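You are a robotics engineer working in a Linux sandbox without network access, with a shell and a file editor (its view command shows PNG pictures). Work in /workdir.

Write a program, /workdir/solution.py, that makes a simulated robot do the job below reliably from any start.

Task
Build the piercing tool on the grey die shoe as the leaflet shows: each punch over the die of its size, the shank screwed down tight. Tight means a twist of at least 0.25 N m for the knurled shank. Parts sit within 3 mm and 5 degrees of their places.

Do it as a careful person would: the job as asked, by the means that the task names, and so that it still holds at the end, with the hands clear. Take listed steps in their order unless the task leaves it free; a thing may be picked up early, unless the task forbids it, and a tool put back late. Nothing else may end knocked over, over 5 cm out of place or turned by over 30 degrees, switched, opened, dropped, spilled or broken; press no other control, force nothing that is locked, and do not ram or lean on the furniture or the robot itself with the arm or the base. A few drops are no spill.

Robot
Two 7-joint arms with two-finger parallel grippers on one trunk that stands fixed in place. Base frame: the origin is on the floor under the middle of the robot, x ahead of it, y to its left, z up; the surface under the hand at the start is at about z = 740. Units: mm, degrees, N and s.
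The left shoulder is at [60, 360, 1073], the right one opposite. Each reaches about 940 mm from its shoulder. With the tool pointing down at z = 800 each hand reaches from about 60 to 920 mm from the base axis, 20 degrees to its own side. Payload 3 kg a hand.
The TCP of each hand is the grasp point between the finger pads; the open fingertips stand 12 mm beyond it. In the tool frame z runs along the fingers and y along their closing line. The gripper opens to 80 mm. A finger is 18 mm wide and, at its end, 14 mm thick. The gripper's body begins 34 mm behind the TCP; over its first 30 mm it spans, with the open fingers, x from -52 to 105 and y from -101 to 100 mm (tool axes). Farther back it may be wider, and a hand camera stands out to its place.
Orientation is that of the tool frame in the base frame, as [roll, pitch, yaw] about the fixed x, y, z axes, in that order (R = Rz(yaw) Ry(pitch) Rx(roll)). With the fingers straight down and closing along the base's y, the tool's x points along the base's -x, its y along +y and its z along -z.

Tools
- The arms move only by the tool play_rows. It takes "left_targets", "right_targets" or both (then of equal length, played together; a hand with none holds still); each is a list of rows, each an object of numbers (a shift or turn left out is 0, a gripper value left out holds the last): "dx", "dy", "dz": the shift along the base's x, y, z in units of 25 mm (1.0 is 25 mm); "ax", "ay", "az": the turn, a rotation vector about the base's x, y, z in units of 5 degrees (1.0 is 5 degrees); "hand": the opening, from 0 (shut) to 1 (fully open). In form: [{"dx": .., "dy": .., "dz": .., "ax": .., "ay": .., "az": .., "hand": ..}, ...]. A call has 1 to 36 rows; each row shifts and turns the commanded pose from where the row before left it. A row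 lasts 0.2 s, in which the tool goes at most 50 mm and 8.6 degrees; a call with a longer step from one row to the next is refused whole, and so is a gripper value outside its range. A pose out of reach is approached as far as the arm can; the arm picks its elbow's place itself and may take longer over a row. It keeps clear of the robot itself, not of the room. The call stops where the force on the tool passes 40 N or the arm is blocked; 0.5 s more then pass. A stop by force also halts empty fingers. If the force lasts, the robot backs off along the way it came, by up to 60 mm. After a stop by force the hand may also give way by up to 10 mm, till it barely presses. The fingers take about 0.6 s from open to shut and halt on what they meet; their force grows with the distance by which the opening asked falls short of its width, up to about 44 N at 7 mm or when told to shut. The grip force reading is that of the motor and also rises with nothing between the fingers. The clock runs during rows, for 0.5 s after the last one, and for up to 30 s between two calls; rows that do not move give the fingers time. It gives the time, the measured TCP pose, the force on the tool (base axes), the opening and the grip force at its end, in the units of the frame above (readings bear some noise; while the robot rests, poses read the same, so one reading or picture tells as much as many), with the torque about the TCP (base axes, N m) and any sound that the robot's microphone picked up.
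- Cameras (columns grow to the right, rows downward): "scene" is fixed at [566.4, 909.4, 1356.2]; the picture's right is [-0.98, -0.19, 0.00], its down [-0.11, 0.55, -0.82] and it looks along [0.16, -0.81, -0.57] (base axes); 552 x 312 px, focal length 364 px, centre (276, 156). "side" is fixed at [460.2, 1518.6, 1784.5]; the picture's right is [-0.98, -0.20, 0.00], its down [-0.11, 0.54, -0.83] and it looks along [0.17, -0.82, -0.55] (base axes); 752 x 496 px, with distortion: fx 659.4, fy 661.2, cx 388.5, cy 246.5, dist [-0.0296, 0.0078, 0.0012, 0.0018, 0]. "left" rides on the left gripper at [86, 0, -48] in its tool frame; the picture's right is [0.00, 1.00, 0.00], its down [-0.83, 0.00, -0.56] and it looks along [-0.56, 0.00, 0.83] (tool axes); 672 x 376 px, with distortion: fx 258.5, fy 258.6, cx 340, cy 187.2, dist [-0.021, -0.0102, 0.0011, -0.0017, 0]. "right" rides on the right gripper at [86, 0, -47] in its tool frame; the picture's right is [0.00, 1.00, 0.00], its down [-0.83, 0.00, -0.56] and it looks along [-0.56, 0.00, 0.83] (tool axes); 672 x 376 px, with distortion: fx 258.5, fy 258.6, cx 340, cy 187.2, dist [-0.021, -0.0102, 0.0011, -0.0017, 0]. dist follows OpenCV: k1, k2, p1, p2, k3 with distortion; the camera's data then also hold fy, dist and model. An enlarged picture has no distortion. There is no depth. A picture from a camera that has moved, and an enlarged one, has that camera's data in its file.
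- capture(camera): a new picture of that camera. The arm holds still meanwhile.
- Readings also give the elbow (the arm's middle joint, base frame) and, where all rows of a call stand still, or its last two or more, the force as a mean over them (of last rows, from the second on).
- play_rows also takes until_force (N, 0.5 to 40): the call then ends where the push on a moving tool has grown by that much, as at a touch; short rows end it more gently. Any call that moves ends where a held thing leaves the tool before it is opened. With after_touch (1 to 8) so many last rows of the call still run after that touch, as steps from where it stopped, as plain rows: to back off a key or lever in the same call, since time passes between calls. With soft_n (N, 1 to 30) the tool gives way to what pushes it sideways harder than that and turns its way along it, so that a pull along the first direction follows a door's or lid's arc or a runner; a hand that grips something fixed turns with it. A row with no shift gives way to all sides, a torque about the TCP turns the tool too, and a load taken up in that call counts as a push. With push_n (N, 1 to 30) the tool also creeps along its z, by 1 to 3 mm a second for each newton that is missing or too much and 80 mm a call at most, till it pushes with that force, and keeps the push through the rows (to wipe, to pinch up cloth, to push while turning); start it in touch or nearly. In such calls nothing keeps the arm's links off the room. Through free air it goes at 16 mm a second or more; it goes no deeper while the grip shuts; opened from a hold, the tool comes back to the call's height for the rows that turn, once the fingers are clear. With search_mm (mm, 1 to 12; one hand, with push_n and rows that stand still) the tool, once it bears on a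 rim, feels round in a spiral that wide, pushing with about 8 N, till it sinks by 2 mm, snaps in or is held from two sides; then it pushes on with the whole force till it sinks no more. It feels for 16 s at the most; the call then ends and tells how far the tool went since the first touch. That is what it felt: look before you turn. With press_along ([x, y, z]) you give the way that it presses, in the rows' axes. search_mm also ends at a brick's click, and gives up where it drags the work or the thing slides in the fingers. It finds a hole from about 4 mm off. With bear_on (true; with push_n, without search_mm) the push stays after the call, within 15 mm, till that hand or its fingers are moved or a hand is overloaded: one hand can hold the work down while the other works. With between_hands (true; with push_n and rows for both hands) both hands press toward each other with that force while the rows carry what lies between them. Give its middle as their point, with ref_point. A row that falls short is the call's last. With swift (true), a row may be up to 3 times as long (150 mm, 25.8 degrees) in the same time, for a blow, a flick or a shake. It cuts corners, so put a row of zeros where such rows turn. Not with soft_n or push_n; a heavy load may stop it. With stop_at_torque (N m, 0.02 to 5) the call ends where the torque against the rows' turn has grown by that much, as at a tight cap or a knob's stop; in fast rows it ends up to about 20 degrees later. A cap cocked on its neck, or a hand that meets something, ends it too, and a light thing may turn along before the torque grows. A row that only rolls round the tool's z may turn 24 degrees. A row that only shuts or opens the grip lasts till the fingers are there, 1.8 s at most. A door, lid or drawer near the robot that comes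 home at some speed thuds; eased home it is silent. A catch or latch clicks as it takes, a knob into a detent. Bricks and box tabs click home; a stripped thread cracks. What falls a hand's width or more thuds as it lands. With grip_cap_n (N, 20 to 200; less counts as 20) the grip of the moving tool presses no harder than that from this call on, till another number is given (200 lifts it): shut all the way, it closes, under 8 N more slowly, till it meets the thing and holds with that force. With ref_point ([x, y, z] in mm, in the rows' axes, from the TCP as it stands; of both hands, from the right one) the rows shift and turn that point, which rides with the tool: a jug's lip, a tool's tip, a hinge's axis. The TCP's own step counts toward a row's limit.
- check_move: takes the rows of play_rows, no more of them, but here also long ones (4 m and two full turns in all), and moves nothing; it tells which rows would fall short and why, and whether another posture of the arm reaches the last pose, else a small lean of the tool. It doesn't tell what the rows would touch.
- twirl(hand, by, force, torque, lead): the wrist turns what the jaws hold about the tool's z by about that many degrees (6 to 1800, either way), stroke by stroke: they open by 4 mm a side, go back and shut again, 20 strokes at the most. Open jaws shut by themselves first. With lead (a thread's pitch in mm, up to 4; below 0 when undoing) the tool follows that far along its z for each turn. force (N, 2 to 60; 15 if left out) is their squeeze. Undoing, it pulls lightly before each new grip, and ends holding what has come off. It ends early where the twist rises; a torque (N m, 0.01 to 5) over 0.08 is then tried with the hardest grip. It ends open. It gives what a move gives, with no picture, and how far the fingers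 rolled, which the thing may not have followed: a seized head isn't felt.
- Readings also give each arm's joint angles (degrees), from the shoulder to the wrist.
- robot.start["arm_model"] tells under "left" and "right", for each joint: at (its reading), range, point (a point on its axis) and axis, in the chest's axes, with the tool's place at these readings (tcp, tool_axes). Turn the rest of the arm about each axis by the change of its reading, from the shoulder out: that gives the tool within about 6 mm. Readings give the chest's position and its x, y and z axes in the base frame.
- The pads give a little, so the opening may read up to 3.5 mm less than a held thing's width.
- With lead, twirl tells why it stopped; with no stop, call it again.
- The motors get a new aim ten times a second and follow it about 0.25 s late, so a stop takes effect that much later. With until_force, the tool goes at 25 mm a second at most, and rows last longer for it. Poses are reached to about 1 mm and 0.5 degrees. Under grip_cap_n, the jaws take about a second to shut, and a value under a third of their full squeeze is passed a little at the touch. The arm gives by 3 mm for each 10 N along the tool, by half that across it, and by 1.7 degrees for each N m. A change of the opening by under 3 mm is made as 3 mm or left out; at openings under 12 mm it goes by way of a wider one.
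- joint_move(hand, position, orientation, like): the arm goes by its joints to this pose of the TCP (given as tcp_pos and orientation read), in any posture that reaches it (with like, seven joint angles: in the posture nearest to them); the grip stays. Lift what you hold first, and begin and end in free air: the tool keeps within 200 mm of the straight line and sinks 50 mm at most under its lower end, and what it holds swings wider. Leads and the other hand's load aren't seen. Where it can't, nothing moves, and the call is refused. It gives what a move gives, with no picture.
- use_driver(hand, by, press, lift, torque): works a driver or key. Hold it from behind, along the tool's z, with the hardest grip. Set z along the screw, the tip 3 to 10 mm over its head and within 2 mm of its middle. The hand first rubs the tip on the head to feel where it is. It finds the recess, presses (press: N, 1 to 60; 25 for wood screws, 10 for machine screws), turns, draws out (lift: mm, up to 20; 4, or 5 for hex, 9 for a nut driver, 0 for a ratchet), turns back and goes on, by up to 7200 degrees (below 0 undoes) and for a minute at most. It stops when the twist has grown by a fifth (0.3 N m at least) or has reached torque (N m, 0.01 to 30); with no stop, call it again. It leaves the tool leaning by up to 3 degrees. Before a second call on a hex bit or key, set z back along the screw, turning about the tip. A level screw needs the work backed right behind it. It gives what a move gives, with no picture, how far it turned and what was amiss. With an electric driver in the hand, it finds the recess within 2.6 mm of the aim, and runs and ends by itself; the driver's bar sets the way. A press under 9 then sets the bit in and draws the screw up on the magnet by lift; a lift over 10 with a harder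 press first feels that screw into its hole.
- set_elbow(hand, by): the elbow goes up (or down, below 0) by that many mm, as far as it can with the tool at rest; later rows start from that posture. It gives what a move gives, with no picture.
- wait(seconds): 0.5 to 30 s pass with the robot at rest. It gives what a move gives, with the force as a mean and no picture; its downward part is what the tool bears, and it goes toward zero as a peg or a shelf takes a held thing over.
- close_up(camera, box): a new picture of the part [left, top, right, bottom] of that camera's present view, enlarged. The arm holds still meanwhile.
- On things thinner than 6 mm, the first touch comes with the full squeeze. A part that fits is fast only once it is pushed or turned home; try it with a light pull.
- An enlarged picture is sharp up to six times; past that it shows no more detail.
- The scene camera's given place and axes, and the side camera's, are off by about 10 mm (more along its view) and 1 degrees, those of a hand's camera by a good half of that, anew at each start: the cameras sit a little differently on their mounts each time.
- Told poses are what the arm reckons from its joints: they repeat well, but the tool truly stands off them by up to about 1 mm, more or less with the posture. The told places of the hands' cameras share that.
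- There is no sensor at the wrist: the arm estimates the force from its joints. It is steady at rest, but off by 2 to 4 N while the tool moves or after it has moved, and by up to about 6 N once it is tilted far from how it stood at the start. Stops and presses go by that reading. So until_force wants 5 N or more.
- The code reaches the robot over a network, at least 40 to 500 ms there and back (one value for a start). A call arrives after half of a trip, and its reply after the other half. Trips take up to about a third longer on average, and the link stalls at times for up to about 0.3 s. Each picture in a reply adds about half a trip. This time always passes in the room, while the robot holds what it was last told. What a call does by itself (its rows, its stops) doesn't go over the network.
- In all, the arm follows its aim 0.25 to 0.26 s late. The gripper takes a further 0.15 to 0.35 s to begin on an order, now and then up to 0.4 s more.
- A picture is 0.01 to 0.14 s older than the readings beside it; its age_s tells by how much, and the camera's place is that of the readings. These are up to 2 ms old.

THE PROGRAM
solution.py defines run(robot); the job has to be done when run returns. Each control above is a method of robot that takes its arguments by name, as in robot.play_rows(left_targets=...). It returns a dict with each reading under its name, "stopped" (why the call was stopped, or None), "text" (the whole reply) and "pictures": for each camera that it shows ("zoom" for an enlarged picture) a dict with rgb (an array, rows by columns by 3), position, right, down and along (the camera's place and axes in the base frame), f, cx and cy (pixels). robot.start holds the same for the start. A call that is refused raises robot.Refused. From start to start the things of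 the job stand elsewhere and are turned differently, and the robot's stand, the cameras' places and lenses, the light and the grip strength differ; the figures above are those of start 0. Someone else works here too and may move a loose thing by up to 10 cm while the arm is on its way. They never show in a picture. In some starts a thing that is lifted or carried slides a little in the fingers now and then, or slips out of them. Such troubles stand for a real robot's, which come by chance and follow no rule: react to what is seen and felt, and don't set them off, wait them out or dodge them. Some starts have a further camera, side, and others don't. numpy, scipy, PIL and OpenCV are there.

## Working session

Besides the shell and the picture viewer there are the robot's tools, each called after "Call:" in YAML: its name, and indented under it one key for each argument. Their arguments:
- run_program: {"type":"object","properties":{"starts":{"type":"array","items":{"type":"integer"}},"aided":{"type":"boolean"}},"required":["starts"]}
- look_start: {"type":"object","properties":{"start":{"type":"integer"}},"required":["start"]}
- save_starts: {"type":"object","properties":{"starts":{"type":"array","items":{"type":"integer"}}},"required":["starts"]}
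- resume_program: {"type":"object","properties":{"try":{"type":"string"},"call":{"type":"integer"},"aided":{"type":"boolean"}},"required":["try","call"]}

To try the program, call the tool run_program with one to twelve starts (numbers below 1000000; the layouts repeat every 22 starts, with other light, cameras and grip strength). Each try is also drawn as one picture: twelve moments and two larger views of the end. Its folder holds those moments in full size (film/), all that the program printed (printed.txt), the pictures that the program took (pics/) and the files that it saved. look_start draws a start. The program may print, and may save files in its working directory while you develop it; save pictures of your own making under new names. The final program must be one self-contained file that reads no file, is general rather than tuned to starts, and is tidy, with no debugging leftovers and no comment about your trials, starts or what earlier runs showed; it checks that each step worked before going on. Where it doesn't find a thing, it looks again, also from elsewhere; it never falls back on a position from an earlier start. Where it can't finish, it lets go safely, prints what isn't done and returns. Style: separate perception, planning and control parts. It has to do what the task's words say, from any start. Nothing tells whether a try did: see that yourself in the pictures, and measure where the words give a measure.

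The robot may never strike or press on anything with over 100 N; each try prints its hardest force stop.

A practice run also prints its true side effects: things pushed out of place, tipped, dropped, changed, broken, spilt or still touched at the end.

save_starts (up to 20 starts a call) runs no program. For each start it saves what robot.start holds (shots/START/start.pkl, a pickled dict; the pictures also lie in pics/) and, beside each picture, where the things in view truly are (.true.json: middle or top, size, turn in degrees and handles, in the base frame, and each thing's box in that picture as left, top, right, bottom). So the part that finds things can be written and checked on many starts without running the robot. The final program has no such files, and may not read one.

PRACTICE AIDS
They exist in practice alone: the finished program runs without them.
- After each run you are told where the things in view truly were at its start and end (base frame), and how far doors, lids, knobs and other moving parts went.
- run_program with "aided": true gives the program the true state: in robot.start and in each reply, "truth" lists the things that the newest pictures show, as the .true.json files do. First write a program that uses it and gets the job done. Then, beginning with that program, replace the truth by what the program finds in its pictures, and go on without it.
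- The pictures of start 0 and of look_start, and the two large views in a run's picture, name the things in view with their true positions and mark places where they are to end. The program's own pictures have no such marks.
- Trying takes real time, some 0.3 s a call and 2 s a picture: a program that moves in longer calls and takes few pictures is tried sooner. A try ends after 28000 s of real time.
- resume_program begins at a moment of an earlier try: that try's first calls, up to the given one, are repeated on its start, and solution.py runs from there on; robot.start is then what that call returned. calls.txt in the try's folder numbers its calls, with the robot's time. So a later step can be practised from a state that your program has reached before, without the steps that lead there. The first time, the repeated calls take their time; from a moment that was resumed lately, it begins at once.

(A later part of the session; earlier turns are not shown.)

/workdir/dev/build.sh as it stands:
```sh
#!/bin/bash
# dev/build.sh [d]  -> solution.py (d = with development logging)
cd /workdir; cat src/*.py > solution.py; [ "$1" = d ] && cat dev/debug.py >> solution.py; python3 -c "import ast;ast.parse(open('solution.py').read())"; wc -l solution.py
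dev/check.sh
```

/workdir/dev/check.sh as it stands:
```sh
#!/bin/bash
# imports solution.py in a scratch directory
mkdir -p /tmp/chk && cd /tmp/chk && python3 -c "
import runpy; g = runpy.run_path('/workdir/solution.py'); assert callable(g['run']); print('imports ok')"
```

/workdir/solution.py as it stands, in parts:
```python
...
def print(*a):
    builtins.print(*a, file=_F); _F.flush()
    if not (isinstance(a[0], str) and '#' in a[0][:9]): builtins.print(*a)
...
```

View /workdir/runs/063_start21/film.png

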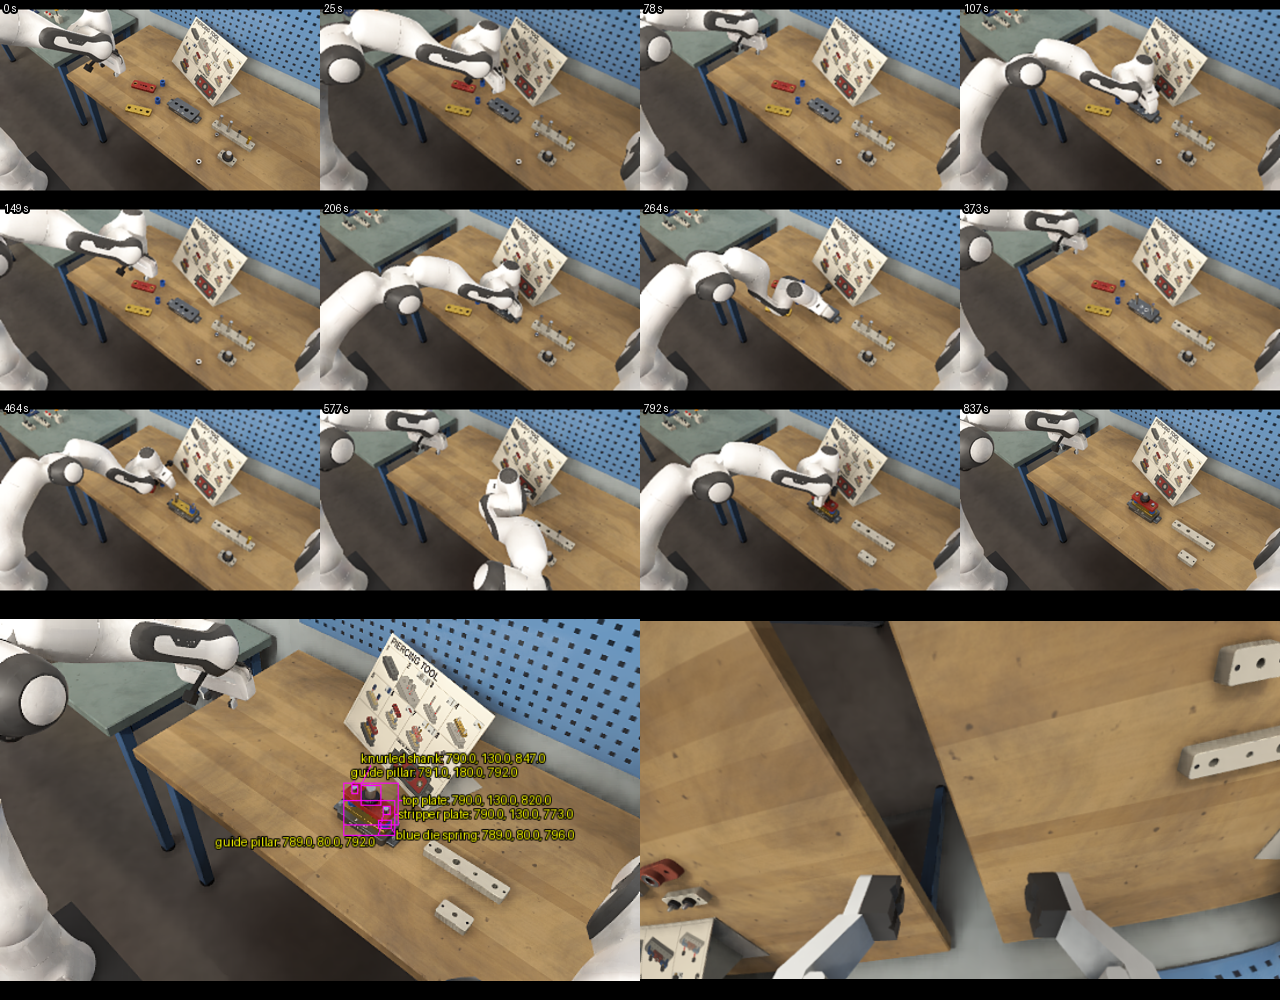

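```bash
cd /workdir; sed -n 158,182p runs/063_start21/log.txt | cut -c1-200; sed -n '/^13[89] /p;/^14[0-3] /p' runs/063_start21/calls.txt | cut -c1-220; cat src/f_control.py
```

```text
 232.2 #123   fit small die button 0.67 n120 [774.   -78.43 739.58] d[-0.49 -0.04 -0.37] y-0.0 l0.0
 232.2 #123   settle l [774.2 -78.  780.8] h-161 t38.2 r-0.2 F[-1.4 -0.9  0.8] w28.4 off [ 0.1   0.39 -0.15]
 239.2 #128   settle l [774.6 -78.6 759.8] h-161 t37.8 r-0.1 F[-1.3 -0.1 -0.1] w28.4 off [ 0.5  -0.21 -0.15]
 242.2 #129   grip l [774.6 -78.6 759.8] h-161 t37.8 r-0.1 F[-1.5 -0.4 -0.1] w16.9 32.3 M [-0.08 -0.23  0.12]
 242.2 #130   fit small die button 0.70 n87 [774.45 -78.61 741.02] d[ 0.34 -0.22  1.07] y-0.0 l0.0
 242.2 #130   took l [774.6 -78.6 759.8] h-161 t37.8 r-0.1 F[-1.5 -0.4 -0.1] w16.9 grip 32.3 held [-12.8   -0.03  15.22]
 248.4 #132   travel l [790.5 144.6 805.6] h170 t37.9 r-0.2 F[-0.8 -0.3 -0.8] w16.9 [   8   53    3   89  -70    2 -111]
 248.4 #133   held small die button 0.64 n87 [790.08 144.68 786.05] d[ 0.23 -0.05 -0.29] y-28.9 l0.5
 248.4 #134   guide die shoe 0.63 n309 [789.84 130.02 739.92] d[ 0.15  0.13 -0.03] y-89.9 l0.2
 253.2 #137   settle l [790.6 144.9 788.8] h170 t37.5 r-0.3 F[-1.7 -1.  -0.5] w16.9 off [0.21 0.02 0.19]
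 255.3 #138   push 6 l [790.9 144.8 784.3] h171 t37.3 r-0.6 F[-2.1 -0.8  5. ] w16.9
 257.5 #139   push 6 l [790.9 144.8 784.3] h171 t37.4 r-0.6 F[-0.4 -2.5  4.6] w16.9
 259.6 #140   push 12 l [790.7 144.8 784.2] h171 t37.6 r-0.6 F[-2.9 -1.2 13. ] w16.9
 259.6 #141   ! ['stopped in row 5 (left hand): the force on the tool passed its limit at 40 N (the readings are from after the stop); the commanded pose is now the measured one']
 261.2 #141   push 18 l [790.1 144.7 780.7] h171 t37.5 r-0.4 F[ 1.5 -1.4  0.5] w16.9
 263.5 #142   push 1 l [790.1 144.7 780.7] h171 t37.5 r-0.4 F[ 0.7 -0.8  2.6] w16.9
 269.4 #146   settle l [789.3 144.9 797. ] h171 t37.6 r0.3 F[-0.4 -1.3  0.8] w0.0 off [-0.24 -0.02 -0.95]
 272.9 #147   push 10 l [790.  144.8 791.2] h170 t37.5 r-0.6 F[1.2 0.1 9.6] w0.0
 275.9 #148   push 20 l [789.1 144.9 782.9] h170 t37.6 r-0.4 F[-1.3 -1.5 15.3] w0.0
 278.0 #149   push 30 l [789.2 145.2 780.5] h170 t37.9 r-0.1 F[-0.3 -1.7 29.8] w0.0
 279.2 #150   proud -0.4
 282.7 #153   fit small die button 0.57 n92 [789.75 144.88 750.28] d[ 0.05 -0.01  0.33] y-90.0 l0.0
 282.7 #153 PLAN guide pillar left cost 26 twist -180 tilt 28 at [820.73 -60.01 823.95] w16 lean 0 
 286.8 #154   travel l [821.2 -60.5 860.3] h151 t27.8 r0.1 F[-0.3 -1.8  0.4] w29.5 [  11   72   34   52  -45   38 -163]
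 286.8 #155   fit guide pillar 0.56 n132 [819.58 -59.78 744.68] d[-1.14  0.24  0.73] y-90.1 l0.1
138 255.3 s play_rows
139 257.5 s play_rows
140 259.6 s play_rows
141 261.2 s play_rows
142 263.5 s play_rows
143 265.1 s play_rows
# ----------------------------------------------------------------------------------------------
# Control: moving an arm and its jaws
# ----------------------------------------------------------------------------------------------

STILL = {"dx": 0.0}
MOST_ROWS = 36
LONGEST_STROKE, WRING_STROKE = 272, 80


class Link:
    """Passes orders to the robot and keeps its newest readings."""

    def __init__(self, robot):
        self.robot, self.readings = robot, robot.start

    def order(self, control, **arguments):
        try:
            self.readings = getattr(self.robot, control)(**arguments)
        except self.robot.Refused as refusal:
            raise Trouble(f"the robot refused an order: {refusal}") from refusal
        return self.readings


def row_between(start, end):
    shift = (end[:3, 3] - start[:3, 3]) / 25
    spin = turn_vector(end[:3, :3] @ start[:3, :3].T) / 5
    return dict(zip(("dx", "dy", "dz", "ax", "ay", "az"), map(float, (*shift, *spin))))


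class Arm:
    def __init__(self, link, side):
        self.link, self.side = link, side
        self.reach = Reach(link.readings, side)

    def reading(self, name):
        return np.array(self.link.readings[f"{self.side}_{name}"], float)

    @property
    def pose(self):
        rotation = Rotation.from_euler("xyz", self.reading("orientation"), degrees=True)
        return frame(self.reading("tcp_pos"), rotation.as_matrix())

    @property
    def height(self):
        return self.reading("tcp_pos")[2]

    @property
    def width(self):
        return float(self.reading("grip_width"))

    def play(self, rows, **options):
        return self.link.order("play_rows", **{f"{self.side}_targets": rows}, **options)

    def rows_to(self, targets, pace):
        poses = [self.pose]
        for target in targets:
            if max(gap_between(poses[-1], target)) > 0.05:
                poses += self.reach.path(poses[-1], target, pace) + [target]
        return list(map(row_between, poses, poses[1:])) or [dict(STILL)]

    def move(self, *targets, pace=35, opening=None, **options):
        """Goes straight from target to target; it is trouble if the arm is stopped or falls short."""
        rows = self.rows_to(targets, pace)
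        if opening is not None:
            rows[0]["hand"] = opening / FULL_OPENING
        for first in range(0, len(rows), MOST_ROWS):
            reply = self.play(rows[first:first + MOST_ROWS], **options)
            if reply["stopped"]:
                raise Trouble(f"the {self.side} arm was stopped: {reply['stopped']}")
        shift, spin = gap_between(self.pose, targets[-1])
        if shift > 6 or spin > 4:
            raise Trouble(f"the {self.side} arm fell short by {shift:.0f} mm and {spin:.0f} degrees")

    def travel(self, target, floor, opening=None, load=()):
        """Goes up, across with the hand and its load above that height, and down to the target."""
        ceiling = floor + max(hang(self.pose, load), hang(target, load))
        up, over = (raised(pose, max(0, ceiling - pose[2, 3])) for pose in (self.pose, target))
        self.move(up, over, target, opening=opening)

    def rise(self, to, pace=10):
        """Goes straight up to that height of the TCP."""
        if to > self.height:
            self.move(raised(self.pose, to - self.height), pace=pace)

    def settle(self, target, within=0.35):
        for _ in range(4):
            shift, spin = gap_between(self.pose, target)
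            if shift < 2 * within and spin < within and np.linalg.norm((self.pose - target)[:2, 3]) < within:
                break
            self.move(target, pace=10)

    def lower(self, start, distance):
        """Goes straight down from that pose, by the distance or till it meets something."""
        self.play(self.rows_to([start, raised(start, -distance)], pace=5)[:MOST_ROWS], until_force=8)

    def set_jaws(self, opening):
        for _ in range(3):
            self.play([{"hand": min(opening / FULL_OPENING, 1.0)}, STILL, STILL])
            if self.width > opening - 3.5:
                break

    def grip(self, width):
        """Shuts the jaws on a thing of that width, with a halt just before they meet it."""
        for _ in range(3):
            near = [{"hand": (width + 2.5) / FULL_OPENING}, STILL] if self.width > width + 6 else []
            if not self.play(near + [{"hand": 0.0}] + [STILL] * 5)["stopped"]:
                break

    def grips(self, width):
        return abs(self.width - width + 0.6) < 2.5 and self.reading("grip_force") > 10

    def bear_down(self, rows, force):
        """Plays the rows while the hand pushes down with that force and gives way sideways."""
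        return self.play(rows, push_n=float(np.clip(force, 1, 30)), press_along=[0, 0, -1], soft_n=2)

    def push(self, force, distance=0.0):
        """Creeps down by about that distance, till it bears with that force."""
        self.bear_down([STILL] * int(min(MOST_ROWS, 7 + distance / 2.2)), force)

    def back_off(self):
        self.play([{"dz": 0.35}] * 2)

    def feel_for_hole(self, force, within):
        self.play([STILL] * 4, push_n=float(np.clip(force, 1, 30)), press_along=[0, 0, -1], search_mm=within)

    def screw_on(self, angle, force):
        """Turns the hand clockwise about the vertical while it bears down with that force."""
        count = math.ceil(angle / 5)
        self.bear_down([{"az": -angle / count / 5}] * count, force)

    def rows_to_roll(self, angle):
        count = math.ceil(abs(angle) / 20)
        return [row_between(self.pose, spun(self.pose, angle / count))] * count + [STILL]

    def run_down(self, width, angle):
        """Screws in what stands between the jaws by that angle, in as few strokes as the wrist allows."""
        start, opening, count = self.pose, self.width, math.ceil(angle / LONGEST_STROKE)
        stroke = angle / count
        for turned in np.arange(count) * stroke:
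            if turned:
                self.move(spun(raised(start, -turned / 360 * THREAD_PITCH), stroke))
                self.play(self.rows_to_roll(-stroke))
            self.grip(width)
            stopped = not self.grips(width) or self.bear_down(self.rows_to_roll(stroke), 3)["stopped"]
            self.set_jaws(opening)
            if stopped:
                break

    def wring(self, width, torque):
        """Grips, turns clockwise bit by bit till that torque has shown four times, and lets go.

        Gives the highest torque that lasted over three steps, as single readings scatter.
        """
        opening, turned = self.width, 0
        self.grip(width)
        moments = [self.reading("moment")[2]]
        while turned < WRING_STROKE and sum(moment - moments[0] > torque for moment in moments) < 4:
            step = 5 if moments[-1] - moments[0] < torque / 3 else 2
            self.play([{"az": -step / 10}] * 2 + [STILL] * 3)
            moments.append(self.reading("moment")[2])
            turned += step
        self.set_jaws(opening)
        unloaded = (moments[0] + self.reading("moment")[2]) / 2
        return np.convolve(moments, np.ones(3) / 3, "valid").max() - unloaded

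    def let_go(self):
        """Lowers what is still between the jaws till it bears on something, and opens them."""
        if self.width > 4 and self.grips(self.width):
            self.lower(self.pose, self.height - TABLE_HEIGHT)
            self.set_jaws(self.width + RELEASE)
```

```bash
cd /workdir; dev/build.sh; awk 'length>120' solution.py | wc -l; grep -n -i -E "debug|pickle|open\(|truth|start [0-9]|earlier run|todo|xxx|imwrite|trial" solution.py; python3 -m pyflakes solution.py 2>&1 | head; python3 - <<'E'
import ast,re
src=open('/workdir/solution.py').read(); t=ast.parse(src)
names=[n.name for n in ast.walk(t) if isinstance(n,(ast.FunctionDef,ast.ClassDef))]
for n in t.body:
    if isinstance(n,ast.Assign):
        for x in ast.walk(n.targets[0]):
            if isinstance(x,ast.Name): names.append(x.id)
    if isinstance(n,(ast.Import,ast.ImportFrom)): names+= [(a.asname or a.name) for a in n.names]
print([n for n in names if len(re.findall(r'\b'+re.escape(n)+r'\b',src))<2])
E
sed -n 1,40p solution.py; md5sum solution.py
```

```text
2092 solution.py
imports ok
0
python3.13: No module named pyflakes
[]
"""Builds the piercing tool on the die shoe, step by step as its leaflet shows.

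Units are mm, degrees, N and s. Poses are 4 x 4 matrices in the base frame. A part's own frame
has its origin in the middle of its foot and z up; the x of a plate points to its large hole.
"""
import functools
import itertools
import math
from dataclasses import dataclass, field

import cv2
import numpy as np
from scipy.optimize import least_squares
from scipy.spatial.transform import Rotation

# ----------------------------------------------------------------------------------------------
# Geometry
# ----------------------------------------------------------------------------------------------

UP = np.array([0.0, 0.0, 1.0])
TABLE_HEIGHT = 740.0


def unit(v):
    v = np.asarray(v, float)
    return v / np.maximum(np.linalg.norm(v, axis=-1, keepdims=True), 1e-12)


def turn(vector):
    """The rotation matrix of a rotation vector in degrees."""
    return cv2.Rodrigues(np.radians(np.asarray(vector, float)))[0]


def turn_vector(matrix):
    return Rotation.from_matrix(matrix).as_rotvec(degrees=True)


def frame(position=(0, 0, 0), rotation=None):
    pose = np.eye(4)
    pose[:3, 3] = position
357322084868198351af996060d3e15e  solution.py
```

Call:
run_program:
  starts: [220,221,222,223,224,225,226,227,228,229,230,231]

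```text
start 220: the program ran to its end; ended at 986 s after 694 calls; force stops 0; side effects: none; picture: runs/064_start220/film.png
truly, at the start (base frame, mm): stripper plate middle [631.0, 409.0, 747.0], turned -70.0 degrees; top plate middle [730.0, 269.0, 748.0], turned -89.0 degrees; guide pillar middle [820.0, -60.0, 790.0], turned -90.0 degrees; small die button middle [712.0, 110.0, 748.0], turned -68.0 degrees; blue die spring middle [838.0, 308.0, 756.0], turned -67.0 degrees; small punch middle [820.0, -160.0, 777.0], turned -90.0 degrees; guide pillar middle [820.0, -110.0, 790.0], turned -90.0 degrees; large die button middle [723.0, -19.0, 748.0], turned -93.0 degrees; blue die spring middle [853.0, 361.0, 756.0], turned -76.0 degrees; large punch middle [820.0, -210.0, 777.0], turned -90.0 degrees; knurled shank middle [700.0, -180.0, 772.0], turned -90.0 degrees
truly, at the end (base frame, mm): stripper plate middle [631.0, 409.0, 747.0], turned -70.0 degrees; top plate middle [730.0, 269.0, 748.0], turned -89.0 degrees; guide pillar middle [999.0, -29.0, 748.0], turned 58.0 degrees; small die button middle [790.0, 145.0, 758.0], turned -67.0 degrees; blue die spring middle [838.0, 308.0, 756.0], turned -67.0 degrees; small punch middle [820.0, -160.0, 777.0], turned -90.0 degrees; guide pillar middle [790.0, 180.0, 792.0], turned -68.0 degrees; large die button middle [790.0, 115.0, 758.0], turned -83.0 degrees; blue die spring middle [853.0, 361.0, 756.0], turned -76.0 degrees; large punch middle [820.0, -210.0, 777.0], turned -90.0 degrees; knurled shank middle [700.0, -180.0, 772.0], turned -90.0 degrees
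Trying again to fit the guide pillar: the left arm was stopped: stopped in row 9 (left hand): the held thing left the tool; the commanded pose is now the measured one.
Trying again to fit the guide pillar: no hand can take the guide pillar.
Trying again to fit the guide pillar: no hand can take the guide pillar.
Trying again to fit the guide pillar: the guide pillar is nowhere to be seen.
Trying again to fit the guide pillar: the guide pillar is nowhere to be seen.
Trying again to fit the guide pillar: no hand can take the guide pillar.
Trying again to fit the guide pillar: the guide pillar is nowhere to be seen.
Trying again to fit the guide pillar: no hand can take the guide pillar.
Trying again to fit the guide pillar: no hand can take the guide pillar.
Trying again to fit the guide pillar: no hand can take the guide pillar.
Stopped: no hand can take the guide pillar. Not done: fit the guide pillar, fit the stripper plate, fit the die spring, fit the die spring, fit the top plate, fit the large punch, fit the small punch, fit the shank, tighten the shank.

start 221: the program ran to its end; ended at 902 s after 456 calls; force stops 0; side effects: none; picture: runs/064_start221/film.png
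truly, at the start (base frame, mm): stripper plate middle [617.0, 305.0, 747.0], turned -89.0 degrees; top plate middle [690.0, 331.0, 748.0], turned -88.0 degrees; guide pillar middle [820.0, -60.0, 790.0], turned -90.0 degrees; small die button middle [627.0, -33.0, 748.0], turned -118.0 degrees; blue die spring middle [743.0, 226.0, 756.0], turned -111.0 degrees; small punch middle [820.0, -160.0, 777.0], turned -90.0 degrees; guide pillar middle [820.0, -110.0, 790.0], turned -90.0 degrees; large die button middle [676.0, 32.0, 748.0], turned -117.0 degrees; blue die spring middle [856.0, 269.0, 756.0], turned -112.0 degrees; large punch middle [820.0, -210.0, 777.0], turned -90.0 degrees; knurled shank middle [700.0, -180.0, 772.0], turned -90.0 degrees
truly, at the end (base frame, mm): stripper plate middle [790.0, 129.0, 773.0], turned -90.0 degrees; top plate middle [789.0, 130.0, 820.0], turned -89.0 degrees; guide pillar middle [790.0, 180.0, 792.0], turned -76.0 degrees; small die button middle [790.0, 145.0, 758.0], turned -112.0 degrees; blue die spring middle [789.0, 80.0, 796.0], turned -90.0 degrees; small punch middle [790.0, 145.0, 804.0], turned -58.0 degrees; guide pillar middle [790.0, 80.0, 792.0], turned -77.0 degrees; large die button middle [790.0, 115.0, 758.0], turned -113.0 degrees; blue die spring middle [790.0, 180.0, 796.0], turned -119.0 degrees; large punch middle [790.0, 115.0, 804.0], turned -70.0 degrees; knurled shank middle [789.0, 130.0, 847.0], turned -22.0 degrees
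Trying again to fit the small die button: the small die button is not where it was.
The shank is tightened with 0.69 N m.
The piercing tool is built and its shank is tight.

start 222: the program ran to its end; ended at 876 s after 487 calls; force stops 0; side effects: none; picture: runs/064_start222/film.png
truly, at the start (base frame, mm): stripper plate middle [674.0, 290.0, 747.0], turned -78.0 degrees; top plate middle [778.0, 421.0, 748.0], turned -90.0 degrees; guide pillar middle [820.0, -60.0, 790.0], turned -90.0 degrees; small die button middle [702.0, -32.0, 748.0], turned -100.0 degrees; blue die spring middle [746.0, 230.0, 756.0], turned -112.0 degrees; small punch middle [820.0, -160.0, 777.0], turned -90.0 degrees; guide pillar middle [820.0, -110.0, 790.0], turned -90.0 degrees; large die button middle [639.0, -108.0, 748.0], turned -100.0 degrees; blue die spring middle [855.0, 375.0, 756.0], turned -75.0 degrees; large punch middle [820.0, -210.0, 777.0], turned -90.0 degrees; knurled shank middle [700.0, -180.0, 772.0], turned -90.0 degrees
truly, at the end (base frame, mm): stripper plate middle [790.0, 130.0, 773.0], turned -91.0 degrees; top plate middle [790.0, 130.0, 820.0], turned -92.0 degrees; guide pillar middle [791.0, 180.0, 792.0], turned -71.0 degrees; small die button middle [790.0, 145.0, 758.0], turned -88.0 degrees; blue die spring middle [791.0, 180.0, 796.0], turned -30.0 degrees; small punch middle [791.0, 145.0, 804.0], turned -67.0 degrees; guide pillar middle [789.0, 80.0, 792.0], turned -76.0 degrees; large die button middle [790.0, 115.0, 758.0], turned -79.0 degrees; blue die spring middle [789.0, 80.0, 796.0], turned -85.0 degrees; large punch middle [789.0, 115.0, 804.0], turned -75.0 degrees; knurled shank middle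 [790.0, 130.0, 847.0], turned -33.0 degrees
Trying again to fit the die spring: the left arm was stopped: stopped in row 4 (left hand): the held thing left the tool; the commanded pose is now the measured one.
The shank is tightened with 0.60 N m.
The piercing tool is built and its shank is tight.

start 223: the program ran to its end; ended at 859 s after 426 calls; force stops 0; side effects: none; picture: runs/064_start223/film.png
truly, at the start (base frame, mm): stripper plate middle [617.0, 345.0, 747.0], turned -68.0 degrees; top plate middle [729.0, 333.0, 748.0], turned -112.0 degrees; guide pillar middle [820.0, -60.0, 790.0], turned -90.0 degrees; small die button middle [721.0, 54.0, 748.0], turned -84.0 degrees; blue die spring middle [865.0, 316.0, 756.0], turned -56.0 degrees; small punch middle [820.0, -160.0, 777.0], turned -90.0 degrees; guide pillar middle [820.0, -110.0, 790.0], turned -90.0 degrees; large die button middle [698.0, -16.0, 748.0], turned -90.0 degrees; blue die spring middle [824.0, 434.0, 756.0], turned -64.0 degrees; large punch middle [820.0, -210.0, 777.0], turned -90.0 degrees; knurled shank middle [700.0, -180.0, 772.0], turned -90.0 degrees
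truly, at the end (base frame, mm): stripper plate middle [790.0, 129.0, 773.0], turned -91.0 degrees; top plate middle [790.0, 130.0, 820.0], turned -92.0 degrees; guide pillar middle [791.0, 180.0, 792.0], turned -72.0 degrees; small die button middle [790.0, 145.0, 758.0], turned -80.0 degrees; blue die spring middle [791.0, 179.0, 796.0], turned -64.0 degrees; small punch middle [791.0, 144.0, 804.0], turned -57.0 degrees; guide pillar middle [789.0, 79.0, 792.0], turned -76.0 degrees; large die button middle [790.0, 115.0, 758.0], turned -79.0 degrees; blue die spring middle [789.0, 79.0, 796.0], turned -98.0 degrees; large punch middle [789.0, 114.0, 804.0], turned -76.0 degrees; knurled shank middle [790.0, 130.0, 847.0], turned -26.0 degrees
The shank is tightened with 0.46 N m.
The piercing tool is built and its shank is tight.

start 224: the program ran to its end; ended at 899 s after 426 calls; force stops 0; side effects: none; picture: runs/064_start224/film.png
truly, at the start (base frame, mm): stripper plate middle [671.0, 413.0, 747.0], turned -111.0 degrees; top plate middle [766.0, 323.0, 748.0], turned -89.0 degrees; guide pillar middle [820.0, -60.0, 790.0], turned -90.0 degrees; small die button middle [631.0, 78.0, 748.0], turned -90.0 degrees; blue die spring middle [847.0, 303.0, 756.0], turned -108.0 degrees; small punch middle [820.0, -160.0, 777.0], turned -90.0 degrees; guide pillar middle [820.0, -110.0, 790.0], turned -90.0 degrees; large die button middle [724.0, 27.0, 748.0], turned -95.0 degrees; blue die spring middle [857.0, 429.0, 756.0], turned -112.0 degrees; large punch middle [820.0, -210.0, 777.0], turned -90.0 degrees; knurled shank middle [700.0, -180.0, 772.0], turned -90.0 degrees
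truly, at the end (base frame, mm): stripper plate middle [790.0, 130.0, 773.0], turned -91.0 degrees; top plate middle [790.0, 130.0, 820.0], turned -92.0 degrees; guide pillar middle [791.0, 180.0, 792.0], turned -71.0 degrees; small die button middle [790.0, 145.0, 758.0], turned -85.0 degrees; blue die spring middle [789.0, 79.0, 796.0], turned -124.0 degrees; small punch middle [790.0, 145.0, 804.0], turned -66.0 degrees; guide pillar middle [789.0, 80.0, 792.0], turned -77.0 degrees; large die button middle [790.0, 115.0, 758.0], turned -108.0 degrees; blue die spring middle [791.0, 180.0, 796.0], turned -128.0 degrees; large punch middle [789.0, 115.0, 804.0], turned -77.0 degrees; knurled shank middle [790.0, 130.0, 847.0], turned -22.0 degrees
The shank is tightened with 0.52 N m.
The piercing tool is built and its shank is tight.

start 225: the program ran to its end; ended at 819 s after 458 calls; force stops 0; side effects: none; picture: runs/064_start225/film.png
truly, at the start (base frame, mm): stripper plate middle [675.0, 410.0, 747.0], turned -80.0 degrees; top plate middle [702.0, 250.0, 748.0], turned -57.0 degrees; guide pillar middle [820.0, -60.0, 790.0], turned -90.0 degrees; small die button middle [613.0, -23.0, 748.0], turned -102.0 degrees; blue die spring middle [827.0, 318.0, 756.0], turned -75.0 degrees; small punch middle [820.0, -160.0, 777.0], turned -90.0 degrees; guide pillar middle [820.0, -110.0, 790.0], turned -90.0 degrees; large die button middle [585.0, 22.0, 748.0], turned -96.0 degrees; blue die spring middle [750.0, 441.0, 756.0], turned -112.0 degrees; large punch middle [820.0, -210.0, 777.0], turned -90.0 degrees; knurled shank middle [700.0, -180.0, 772.0], turned -90.0 degrees
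truly, at the end (base frame, mm): stripper plate middle [790.0, 130.0, 773.0], turned -91.0 degrees; top plate middle [790.0, 130.0, 820.0], turned -92.0 degrees; guide pillar middle [791.0, 180.0, 792.0], turned -72.0 degrees; small die button middle [790.0, 145.0, 758.0], turned -78.0 degrees; blue die spring middle [791.0, 180.0, 796.0], turned -83.0 degrees; small punch middle [790.0, 145.0, 804.0], turned -65.0 degrees; guide pillar middle [789.0, 80.0, 792.0], turned -79.0 degrees; large die button middle [790.0, 115.0, 758.0], turned -83.0 degrees; blue die spring middle [789.0, 80.0, 796.0], turned -142.0 degrees; large punch middle [789.0, 115.0, 804.0], turned -78.0 degrees; knurled shank middle [790.0, 130.0, 847.0], turned -19.0 degrees
Trying again to fit the small die button: the left arm was stopped: stopped in row 4 (left hand): the held thing left the tool; the commanded pose is now the measured one.
The shank is tightened with 0.58 N m.
The piercing tool is built and its shank is tight.

start 226: the program ran to its end; ended at 517 s after 210 calls; force stops 0; side effects: none; picture: runs/064_start226/film.png
truly, at the start (base frame, mm): stripper plate middle [670.0, 391.0, 747.0], turned -71.0 degrees; top plate middle [771.0, 313.0, 748.0], turned -90.0 degrees; guide pillar middle [820.0, -60.0, 790.0], turned -90.0 degrees; small die button middle [663.0, -88.0, 748.0], turned -124.0 degrees; blue die spring middle [845.0, 270.0, 756.0], turned -54.0 degrees; small punch middle [820.0, -160.0, 777.0], turned -90.0 degrees; guide pillar middle [820.0, -110.0, 790.0], turned -90.0 degrees; large die button middle [770.0, -109.0, 748.0], turned -116.0 degrees; blue die spring middle [840.0, 454.0, 756.0], turned -72.0 degrees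; large punch middle [820.0, -210.0, 777.0], turned -90.0 degrees; knurled shank middle [700.0, -180.0, 772.0], turned -90.0 degrees
truly, at the end (base frame, mm): stripper plate middle [670.0, 391.0, 747.0], turned -71.0 degrees; top plate middle [771.0, 313.0, 748.0], turned -90.0 degrees; guide pillar middle [820.0, -60.0, 790.0], turned -90.0 degrees; small die button middle [663.0, -88.0, 748.0], turned -124.0 degrees; blue die spring middle [845.0, 270.0, 756.0], turned -54.0 degrees; small punch middle [820.0, -160.0, 777.0], turned -90.0 degrees; guide pillar middle [820.0, -110.0, 790.0], turned -90.0 degrees; large die button middle [790.0, 115.0, 758.0], turned -94.0 degrees; blue die spring middle [840.0, 454.0, 756.0], turned -72.0 degrees; large punch middle [820.0, -210.0, 777.0], turned -90.0 degrees; knurled shank middle [700.0, -180.0, 772.0], turned -90.0 degrees
Trying again to fit the large die button: the right arm fell short by 6 mm and 1 degrees.
Trying again to fit the large die button: no hand can take the large die button.
Trying again to fit the large die button: no hand can take the large die button.
Trying again to fit the large die button: no hand can take the large die button.
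Trying again to fit the large die button: no hand can take the large die button.
Trying again to fit the large die button: the large die button is nowhere to be seen.
Trying again to fit the large die button: the large die button is nowhere to be seen.
Trying again to fit the large die button: no hand can take the large die button.
Trying again to fit the large die button: no hand can take the large die button.
Stopped: no hand can take the large die button. Not done: fit the large die button, fit the small die button, fit the guide pillar, fit the guide pillar, fit the stripper plate, fit the die spring, fit the die spring, fit the top plate, fit the large punch, fit the small punch, fit the shank, tighten the shank.

start 227: the program ran to its end; ended at 917 s after 487 calls; force stops 0; side effects: none; picture: runs/064_start227/film.png
truly, at the start (base frame, mm): stripper plate middle [654.0, 273.0, 747.0], turned -89.0 degrees; top plate middle [769.0, 418.0, 748.0], turned -109.0 degrees; guide pillar middle [820.0, -60.0, 790.0], turned -90.0 degrees; small die button middle [765.0, -25.0, 748.0], turned -101.0 degrees; blue die spring middle [814.0, 276.0, 756.0], turned -100.0 degrees; small punch middle [820.0, -160.0, 777.0], turned -90.0 degrees; guide pillar middle [820.0, -110.0, 790.0], turned -90.0 degrees; large die button middle [667.0, -67.0, 748.0], turned -93.0 degrees; blue die spring middle [862.0, 381.0, 756.0], turned -74.0 degrees; large punch middle [820.0, -210.0, 777.0], turned -90.0 degrees; knurled shank middle [700.0, -180.0, 772.0], turned -90.0 degrees
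truly, at the end (base frame, mm): stripper plate middle [790.0, 129.0, 773.0], turned -91.0 degrees; top plate middle [790.0, 130.0, 820.0], turned -92.0 degrees; guide pillar middle [791.0, 180.0, 792.0], turned -76.0 degrees; small die button middle [790.0, 145.0, 758.0], turned -122.0 degrees; blue die spring middle [791.0, 180.0, 796.0], turned -134.0 degrees; small punch middle [791.0, 145.0, 804.0], turned -64.0 degrees; guide pillar middle [789.0, 80.0, 792.0], turned -76.0 degrees; large die button middle [790.0, 115.0, 758.0], turned -80.0 degrees; blue die spring middle [789.0, 79.0, 796.0], turned -87.0 degrees; large punch middle [789.0, 115.0, 804.0], turned -79.0 degrees; knurled shank middle [790.0, 130.0, 847.0], turned -30.0 degrees
Trying again to fit the large die button: the large die button is not where it was.
Trying again to fit the die spring: the left arm was stopped: stopped in row 3 (left hand): the held thing left the tool; the commanded pose is now the measured one.
The shank is tightened with 0.51 N m.
The piercing tool is built and its shank is tight.

start 228: the program ran to its end; ended at 807 s after 448 calls; force stops 0; side effects: none; picture: runs/064_start228/film.png
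truly, at the start (base frame, mm): stripper plate middle [613.0, 371.0, 747.0], turned -79.0 degrees; top plate middle [724.0, 373.0, 748.0], turned -109.0 degrees; guide pillar middle [820.0, -60.0, 790.0], turned -90.0 degrees; small die button middle [692.0, -56.0, 748.0], turned -83.0 degrees; blue die spring middle [866.0, 317.0, 756.0], turned -71.0 degrees; small punch middle [820.0, -160.0, 777.0], turned -90.0 degrees; guide pillar middle [820.0, -110.0, 790.0], turned -90.0 degrees; large die button middle [601.0, 58.0, 748.0], turned -80.0 degrees; blue die spring middle [824.0, 429.0, 756.0], turned -84.0 degrees; large punch middle [820.0, -210.0, 777.0], turned -90.0 degrees; knurled shank middle [700.0, -180.0, 772.0], turned -90.0 degrees
truly, at the end (base frame, mm): stripper plate middle [790.0, 130.0, 773.0], turned -91.0 degrees; top plate middle [790.0, 130.0, 820.0], turned -92.0 degrees; guide pillar middle [791.0, 180.0, 792.0], turned -75.0 degrees; small die button middle [790.0, 145.0, 758.0], turned -74.0 degrees; blue die spring middle [791.0, 180.0, 796.0], turned -89.0 degrees; small punch middle [791.0, 145.0, 804.0], turned -68.0 degrees; guide pillar middle [789.0, 80.0, 792.0], turned -77.0 degrees; large die button middle [790.0, 115.0, 758.0], turned -72.0 degrees; blue die spring middle [789.0, 80.0, 796.0], turned -111.0 degrees; large punch middle [789.0, 115.0, 804.0], turned -79.0 degrees; knurled shank middle [790.0, 130.0, 847.0], turned -33.0 degrees
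Trying again to fit the stripper plate: the stripper plate is not where it was.
The shank is tightened with 0.68 N m.
The piercing tool is built and its shank is tight.

start 229: the program ran to its end; ended at 787 s after 470 calls; force stops 0; side effects: none; picture: runs/064_start229/film.png
truly, at the start (base frame, mm): stripper plate middle [599.0, 323.0, 747.0], turned -91.0 degrees; top plate middle [739.0, 289.0, 748.0], turned -122.0 degrees; guide pillar middle [820.0, -60.0, 790.0], turned -90.0 degrees; small die button middle [710.0, 85.0, 748.0], turned -101.0 degrees; blue die spring middle [854.0, 305.0, 756.0], turned -126.0 degrees; small punch middle [820.0, -160.0, 777.0], turned -90.0 degrees; guide pillar middle [820.0, -110.0, 790.0], turned -90.0 degrees; large die button middle [737.0, -8.0, 748.0], turned -59.0 degrees; blue die spring middle [800.0, 429.0, 756.0], turned -64.0 degrees; large punch middle [820.0, -210.0, 777.0], turned -90.0 degrees; knurled shank middle [700.0, -180.0, 772.0], turned -90.0 degrees
truly, at the end (base frame, mm): stripper plate middle [790.0, 130.0, 773.0], turned -91.0 degrees; top plate middle [790.0, 130.0, 820.0], turned -92.0 degrees; guide pillar middle [791.0, 180.0, 792.0], turned -75.0 degrees; small die button middle [790.0, 145.0, 758.0], turned -96.0 degrees; blue die spring middle [791.0, 180.0, 796.0], turned -144.0 degrees; small punch middle [791.0, 145.0, 804.0], turned -59.0 degrees; guide pillar middle [789.0, 80.0, 792.0], turned -77.0 degrees; large die button middle [790.0, 115.0, 758.0], turned -50.0 degrees; blue die spring middle [789.0, 79.0, 796.0], turned -91.0 degrees; large punch middle [789.0, 115.0, 804.0], turned -78.0 degrees; knurled shank middle [790.0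, 130.0, 847.0], turned -26.0 degrees
Trying again to fit the die spring: the left arm was stopped: stopped in row 5 (left hand): the held thing left the tool; the commanded pose is now the measured one.
Trying again to fit the top plate: the left arm was stopped: stopped in row 3 (left hand): the held thing left the tool; the commanded pose is now the measured one.
The shank is tightened with 0.49 N m.
The piercing tool is built and its shank is tight.

start 230: the program ran to its end; ended at 872 s after 454 calls; force stops 0; side effects: none; picture: runs/064_start230/film.png
truly, at the start (base frame, mm): stripper plate middle [655.0, 422.0, 747.0], turned -83.0 degrees; top plate middle [631.0, 231.0, 748.0], turned -105.0 degrees; guide pillar middle [820.0, -60.0, 790.0], turned -90.0 degrees; small die button middle [747.0, -44.0, 748.0], turned -75.0 degrees; blue die spring middle [748.0, 264.0, 756.0], turned -72.0 degrees; small punch middle [820.0, -160.0, 777.0], turned -90.0 degrees; guide pillar middle [820.0, -110.0, 790.0], turned -90.0 degrees; large die button middle [639.0, -126.0, 748.0], turned -110.0 degrees; blue die spring middle [775.0, 433.0, 756.0], turned -108.0 degrees; large punch middle [820.0, -210.0, 777.0], turned -90.0 degrees; knurled shank middle [700.0, -180.0, 772.0], turned -90.0 degrees
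truly, at the end (base frame, mm): stripper plate middle [790.0, 130.0, 773.0], turned -91.0 degrees; top plate middle [790.0, 130.0, 820.0], turned -92.0 degrees; guide pillar middle [791.0, 180.0, 792.0], turned -76.0 degrees; small die button middle [790.0, 145.0, 758.0], turned -106.0 degrees; blue die spring middle [789.0, 80.0, 796.0], turned -84.0 degrees; small punch middle [790.0, 145.0, 804.0], turned -59.0 degrees; guide pillar middle [789.0, 80.0, 792.0], turned -78.0 degrees; large die button middle [790.0, 115.0, 758.0], turned -90.0 degrees; blue die spring middle [791.0, 180.0, 796.0], turned -136.0 degrees; large punch middle [789.0, 115.0, 804.0], turned -78.0 degrees; knurled shank middle [790.0, 130.0, 847.0], turned -27.0 degrees
The shank is tightened with 0.41 N m.
The piercing tool is built and its shank is tight.

start 231: the program ran to its end; ended at 804 s after 446 calls; force stops 0; side effects: none; picture: runs/064_start231/film.png
truly, at the start (base frame, mm): stripper plate middle [632.0, 351.0, 747.0], turned -91.0 degrees; top plate middle [750.0, 369.0, 748.0], turned -110.0 degrees; guide pillar middle [820.0, -60.0, 790.0], turned -90.0 degrees; small die button middle [707.0, 56.0, 748.0], turned -70.0 degrees; blue die spring middle [853.0, 318.0, 756.0], turned -69.0 degrees; small punch middle [820.0, -160.0, 777.0], turned -90.0 degrees; guide pillar middle [820.0, -110.0, 790.0], turned -90.0 degrees; large die button middle [598.0, -2.0, 748.0], turned -104.0 degrees; blue die spring middle [862.0, 389.0, 756.0], turned -109.0 degrees; large punch middle [820.0, -210.0, 777.0], turned -90.0 degrees; knurled shank middle [700.0, -180.0, 772.0], turned -90.0 degrees
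truly, at the end (base frame, mm): stripper plate middle [790.0, 129.0, 773.0], turned -91.0 degrees; top plate middle [790.0, 129.0, 820.0], turned -92.0 degrees; guide pillar middle [791.0, 179.0, 792.0], turned -65.0 degrees; small die button middle [790.0, 145.0, 758.0], turned -65.0 degrees; blue die spring middle [789.0, 79.0, 796.0], turned -121.0 degrees; small punch middle [790.0, 144.0, 804.0], turned -65.0 degrees; guide pillar middle [789.0, 79.0, 792.0], turned -77.0 degrees; large die button middle [790.0, 115.0, 758.0], turned -90.0 degrees; blue die spring middle [791.0, 180.0, 796.0], turned -123.0 degrees; large punch middle [789.0, 114.0, 804.0], turned -75.0 degrees; knurled shank middle [790.0, 129.0, 847.0], turned -31.0 degrees
The shank is tightened with 0.69 N m.
The piercing tool is built and its shank is tight.
```

```bash
cd /workdir; sed -n 1,3p runs/064_start226/calls.txt; awk '$1>=95 && $1<=135' runs/064_start226/calls.txt | cut -c1-200 | xargs -d'\n' printf '%s | '; echo; ls runs/064_start226; dev/build.sh d
```

```text
1 3.0 s play_rows
2 5.2 s play_rows
3 5.4 s capture
95 181.1 s close_up | 96 181.5 s close_up | 97 183.0 s play_rows | 98 185.2 s play_rows | 99 187.3 s play_rows | 100 189.4 s play_rows | 101 191.6 s play_rows | 102 193.7 s play_rows | 103 195.4 s play_rows | 104 197.0 s play_rows | 105 198.6 s play_rows | 106 199.8 s play_rows | 107 201.0 s play_rows | 108 204.5 s play_rows | 109 207.4 s play_rows | 110 210.4 s play_rows | 111 211.5 s play_rows | 112 213.0 s play_rows | 113 235.8 s play_rows | 114 242.5 s play_rows | 115 242.8 s close_up | 116 247.7 s play_rows | 117 247.9 s close_up | 118 267.7 s play_rows | 119 267.9 s close_up | 120 274.4 s play_rows | 121 274.7 s close_up | 122 295.1 s play_rows | 123 295.3 s close_up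 | 124 301.8 s play_rows | 125 302.0 s close_up | 126 323.8 s play_rows | 127 324.1 s close_up | 128 330.6 s play_rows | 129 330.8 s close_up | 130 333.5 s play_rows | 131 333.7 s capture | 132 334.1 s capture | 133 335.3 s close_up | 134 337.3 s play_rows | 135 337.5 s capture | 
calls.txt
film
film.png
pics
printed.txt
solution.py
2180 solution.py
imports ok
```

View /workdir/runs/064_start226/film.png

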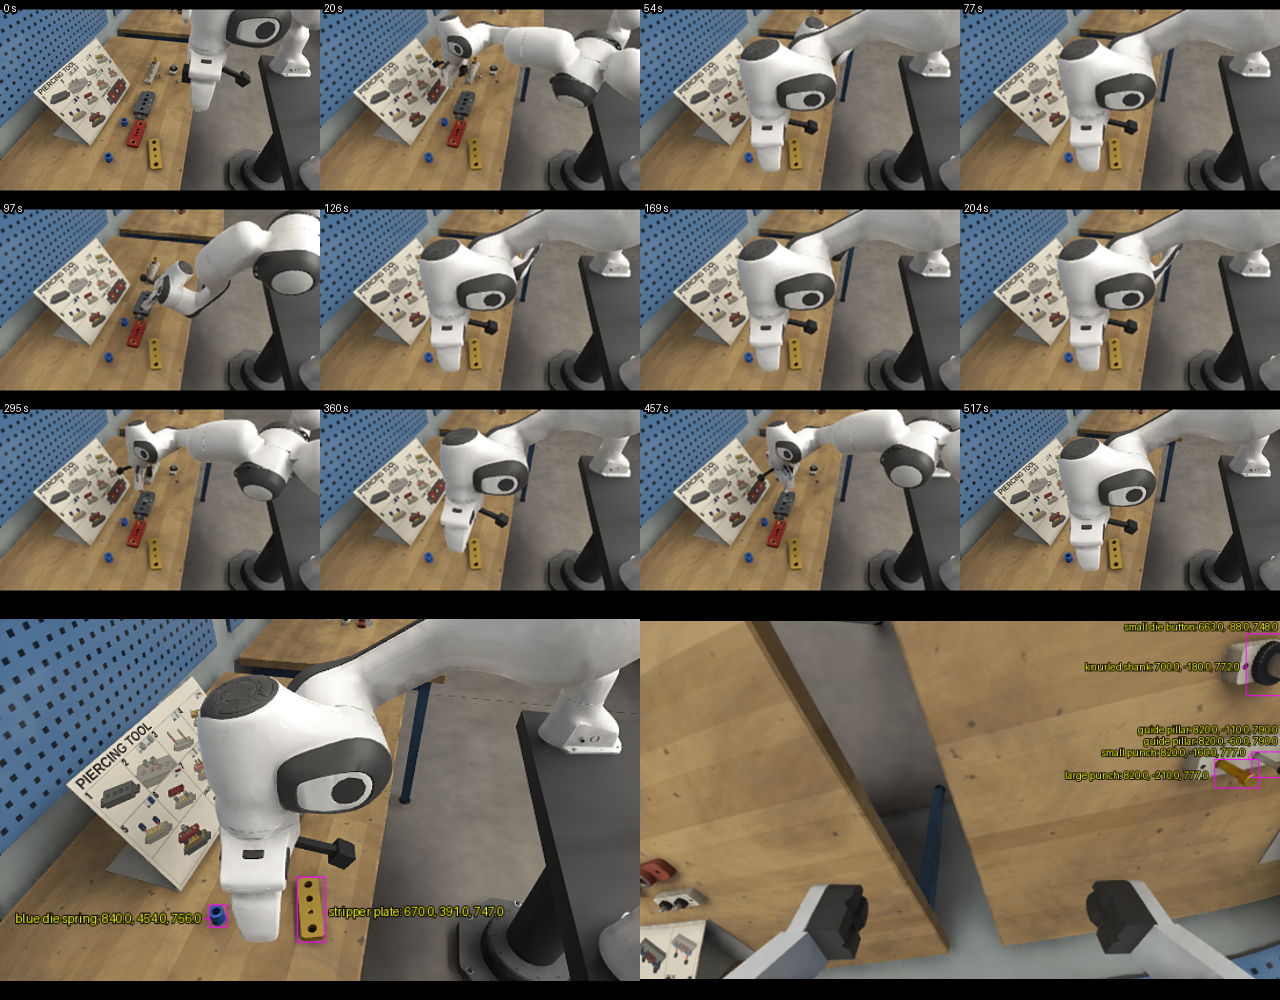

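Call:
run_program:
  starts: [226]
  aided: true

```text
start 226: the program ran to its end; ended at 834 s after 431 calls; force stops 0; side effects: none; picture: runs/065_start226/film.png
truly, at the start (base frame, mm): stripper plate middle [670.0, 391.0, 747.0], turned -71.0 degrees; top plate middle [771.0, 313.0, 748.0], turned -90.0 degrees; guide pillar middle [820.0, -60.0, 790.0], turned -90.0 degrees; small die button middle [663.0, -88.0, 748.0], turned -124.0 degrees; blue die spring middle [845.0, 270.0, 756.0], turned -54.0 degrees; small punch middle [820.0, -160.0, 777.0], turned -90.0 degrees; guide pillar middle [820.0, -110.0, 790.0], turned -90.0 degrees; large die button middle [770.0, -109.0, 748.0], turned -116.0 degrees; blue die spring middle [840.0, 454.0, 756.0], turned -72.0 degrees; large punch middle [820.0, -210.0, 777.0], turned -90.0 degrees; knurled shank middle [700.0, -180.0, 772.0], turned -90.0 degrees
truly, at the end (base frame, mm): stripper plate middle [790.0, 129.0, 773.0], turned -91.0 degrees; top plate middle [790.0, 130.0, 820.0], turned -92.0 degrees; guide pillar middle [791.0, 179.0, 792.0], turned -67.0 degrees; small die button middle [790.0, 144.0, 758.0], turned -107.0 degrees; blue die spring middle [791.0, 179.0, 796.0], turned -69.0 degrees; small punch middle [790.0, 144.0, 804.0], turned -64.0 degrees; guide pillar middle [789.0, 80.0, 792.0], turned -77.0 degrees; large die button middle [790.0, 115.0, 758.0], turned -95.0 degrees; blue die spring middle [789.0, 79.0, 796.0], turned -100.0 degrees; large punch middle [789.0, 114.0, 804.0], turned -75.0 degrees; knurled shank middle [790.0, 130.0, 847.0], turned -26.0 degrees
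The shank is tightened with 0.58 N m.
The piercing tool is built and its shank is tight.
```

```bash
cd /workdir; grep -n -A24 "PLAN large die button" runs/065_start226/log.txt | cut -c1-170 | tail -16; cat > solution.py <<'E'
def run(robot):
    def show(tag, r):
        print(tag, [r['right_' + k] for k in ('tcp_pos', 'orientation', 'ft_force', 'grip_width', 'joint angles')], r['stopped'])
    show('110', robot.start)
    r = robot.play_rows(right_targets=[{"dz": 0.35}] * 2); show('back', r)
    d = 816 - r['right_tcp_pos'][2]
    r = robot.play_rows(right_targets=[{"dz": d / 50}] * 2 + [{"dx": 0}]); show('rise', r); print(r['text'][:400])
    r = robot.play_rows(right_targets=[{"dx": 0}]); show('still', r)
E
```

```text
142- 183.1 #98   held large die button 0.66 n117 [790.35 114.34 786.47] d[0.21 0.14 0.36] y20.5 l0.3 err[-0.69  0.31  0.47] tilt0
143- 183.1 #99   guide die shoe 0.66 n261 [789.6  129.46 739.67] d[ 0.09 -0.08 -0.07] y-90.4 l0.1
144- 188.7 #103   settle r [789.3 114.3 788. ] h-150 t42.7 r-0.1 F[-2.8  2.7  1. ] w20.9 off [-0.37  0.41 -0.34]
145- 190.9 #104   push 6 r [789.9 113.9 784.7] h-150 t43.0 r-0.1 F[-2.   2.2  4.9] w20.9
146- 190.9 #105   ! ['the right tool went since the first touch: [0.1, 0.2, -2.5]', 'stopped in row 4 (right hand): it sank and bears again, or is held from two sides; th
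147- 196.9 #105   FEEL r [790.1 114.2 782.4] h-150 t42.7 r-0.1 F[-1.4  2.9 -0.5] w20.9 stopped in row 4 (right hand): it sank and bears again, or is held from two sides; 
148- 199.1 #106   push 6 r [790.1 114.1 782.3] h-150 t42.9 r-0.2 F[-0.2  3.   4.9] w20.9
149- 201.2 #107   push 12 r [790.  114.1 782.3] h-150 t43.2 r-0.2 F[-3.4  2.8 10.4] w20.9
150- 203.3 #108   push 18 r [790.1 114.2 781. ] h-150 t43.5 r-0.1 F[-4.4  2.2 18.4] w20.9
151- 205.5 #109   push 1 r [790.1 114.2 781. ] h-150 t43.2 r-0.1 F[-2.4  3.   1.6] w20.9
152- 211.0 #113   settle r [787.9 113.9 797.7] h-150 t43.2 r-0.1 F[-2.8  1.2  2. ] w0.0 off [-0.08  0.19  0.05]
153- 214.5 #114   push 10 r [788.7 113.5 791.5] h-150 t43.6 r-0.1 F[-4.  -0.4  9.8] w0.0
154- 217.5 #115   push 20 r [788.6 113.2 789.9] h-150 t44.2 r-0.2 F[-2.3  1.6 19. ] w0.0
155- 220.4 #116   push 30 r [788.3 113.3 780.6] h-150 t44.8 r-0.1 F[-1.4  1.7 29.3] w0.0
156- 221.6 #117   proud -0.0
157- 225.0 #120   fit large die button 0.54 n115 [789.42 114.49 750.  ] d[-0.02 -0.06  0.25] y-90.3 l0.0 err[-0.58 -0.52 -0.  ] tilt0
```

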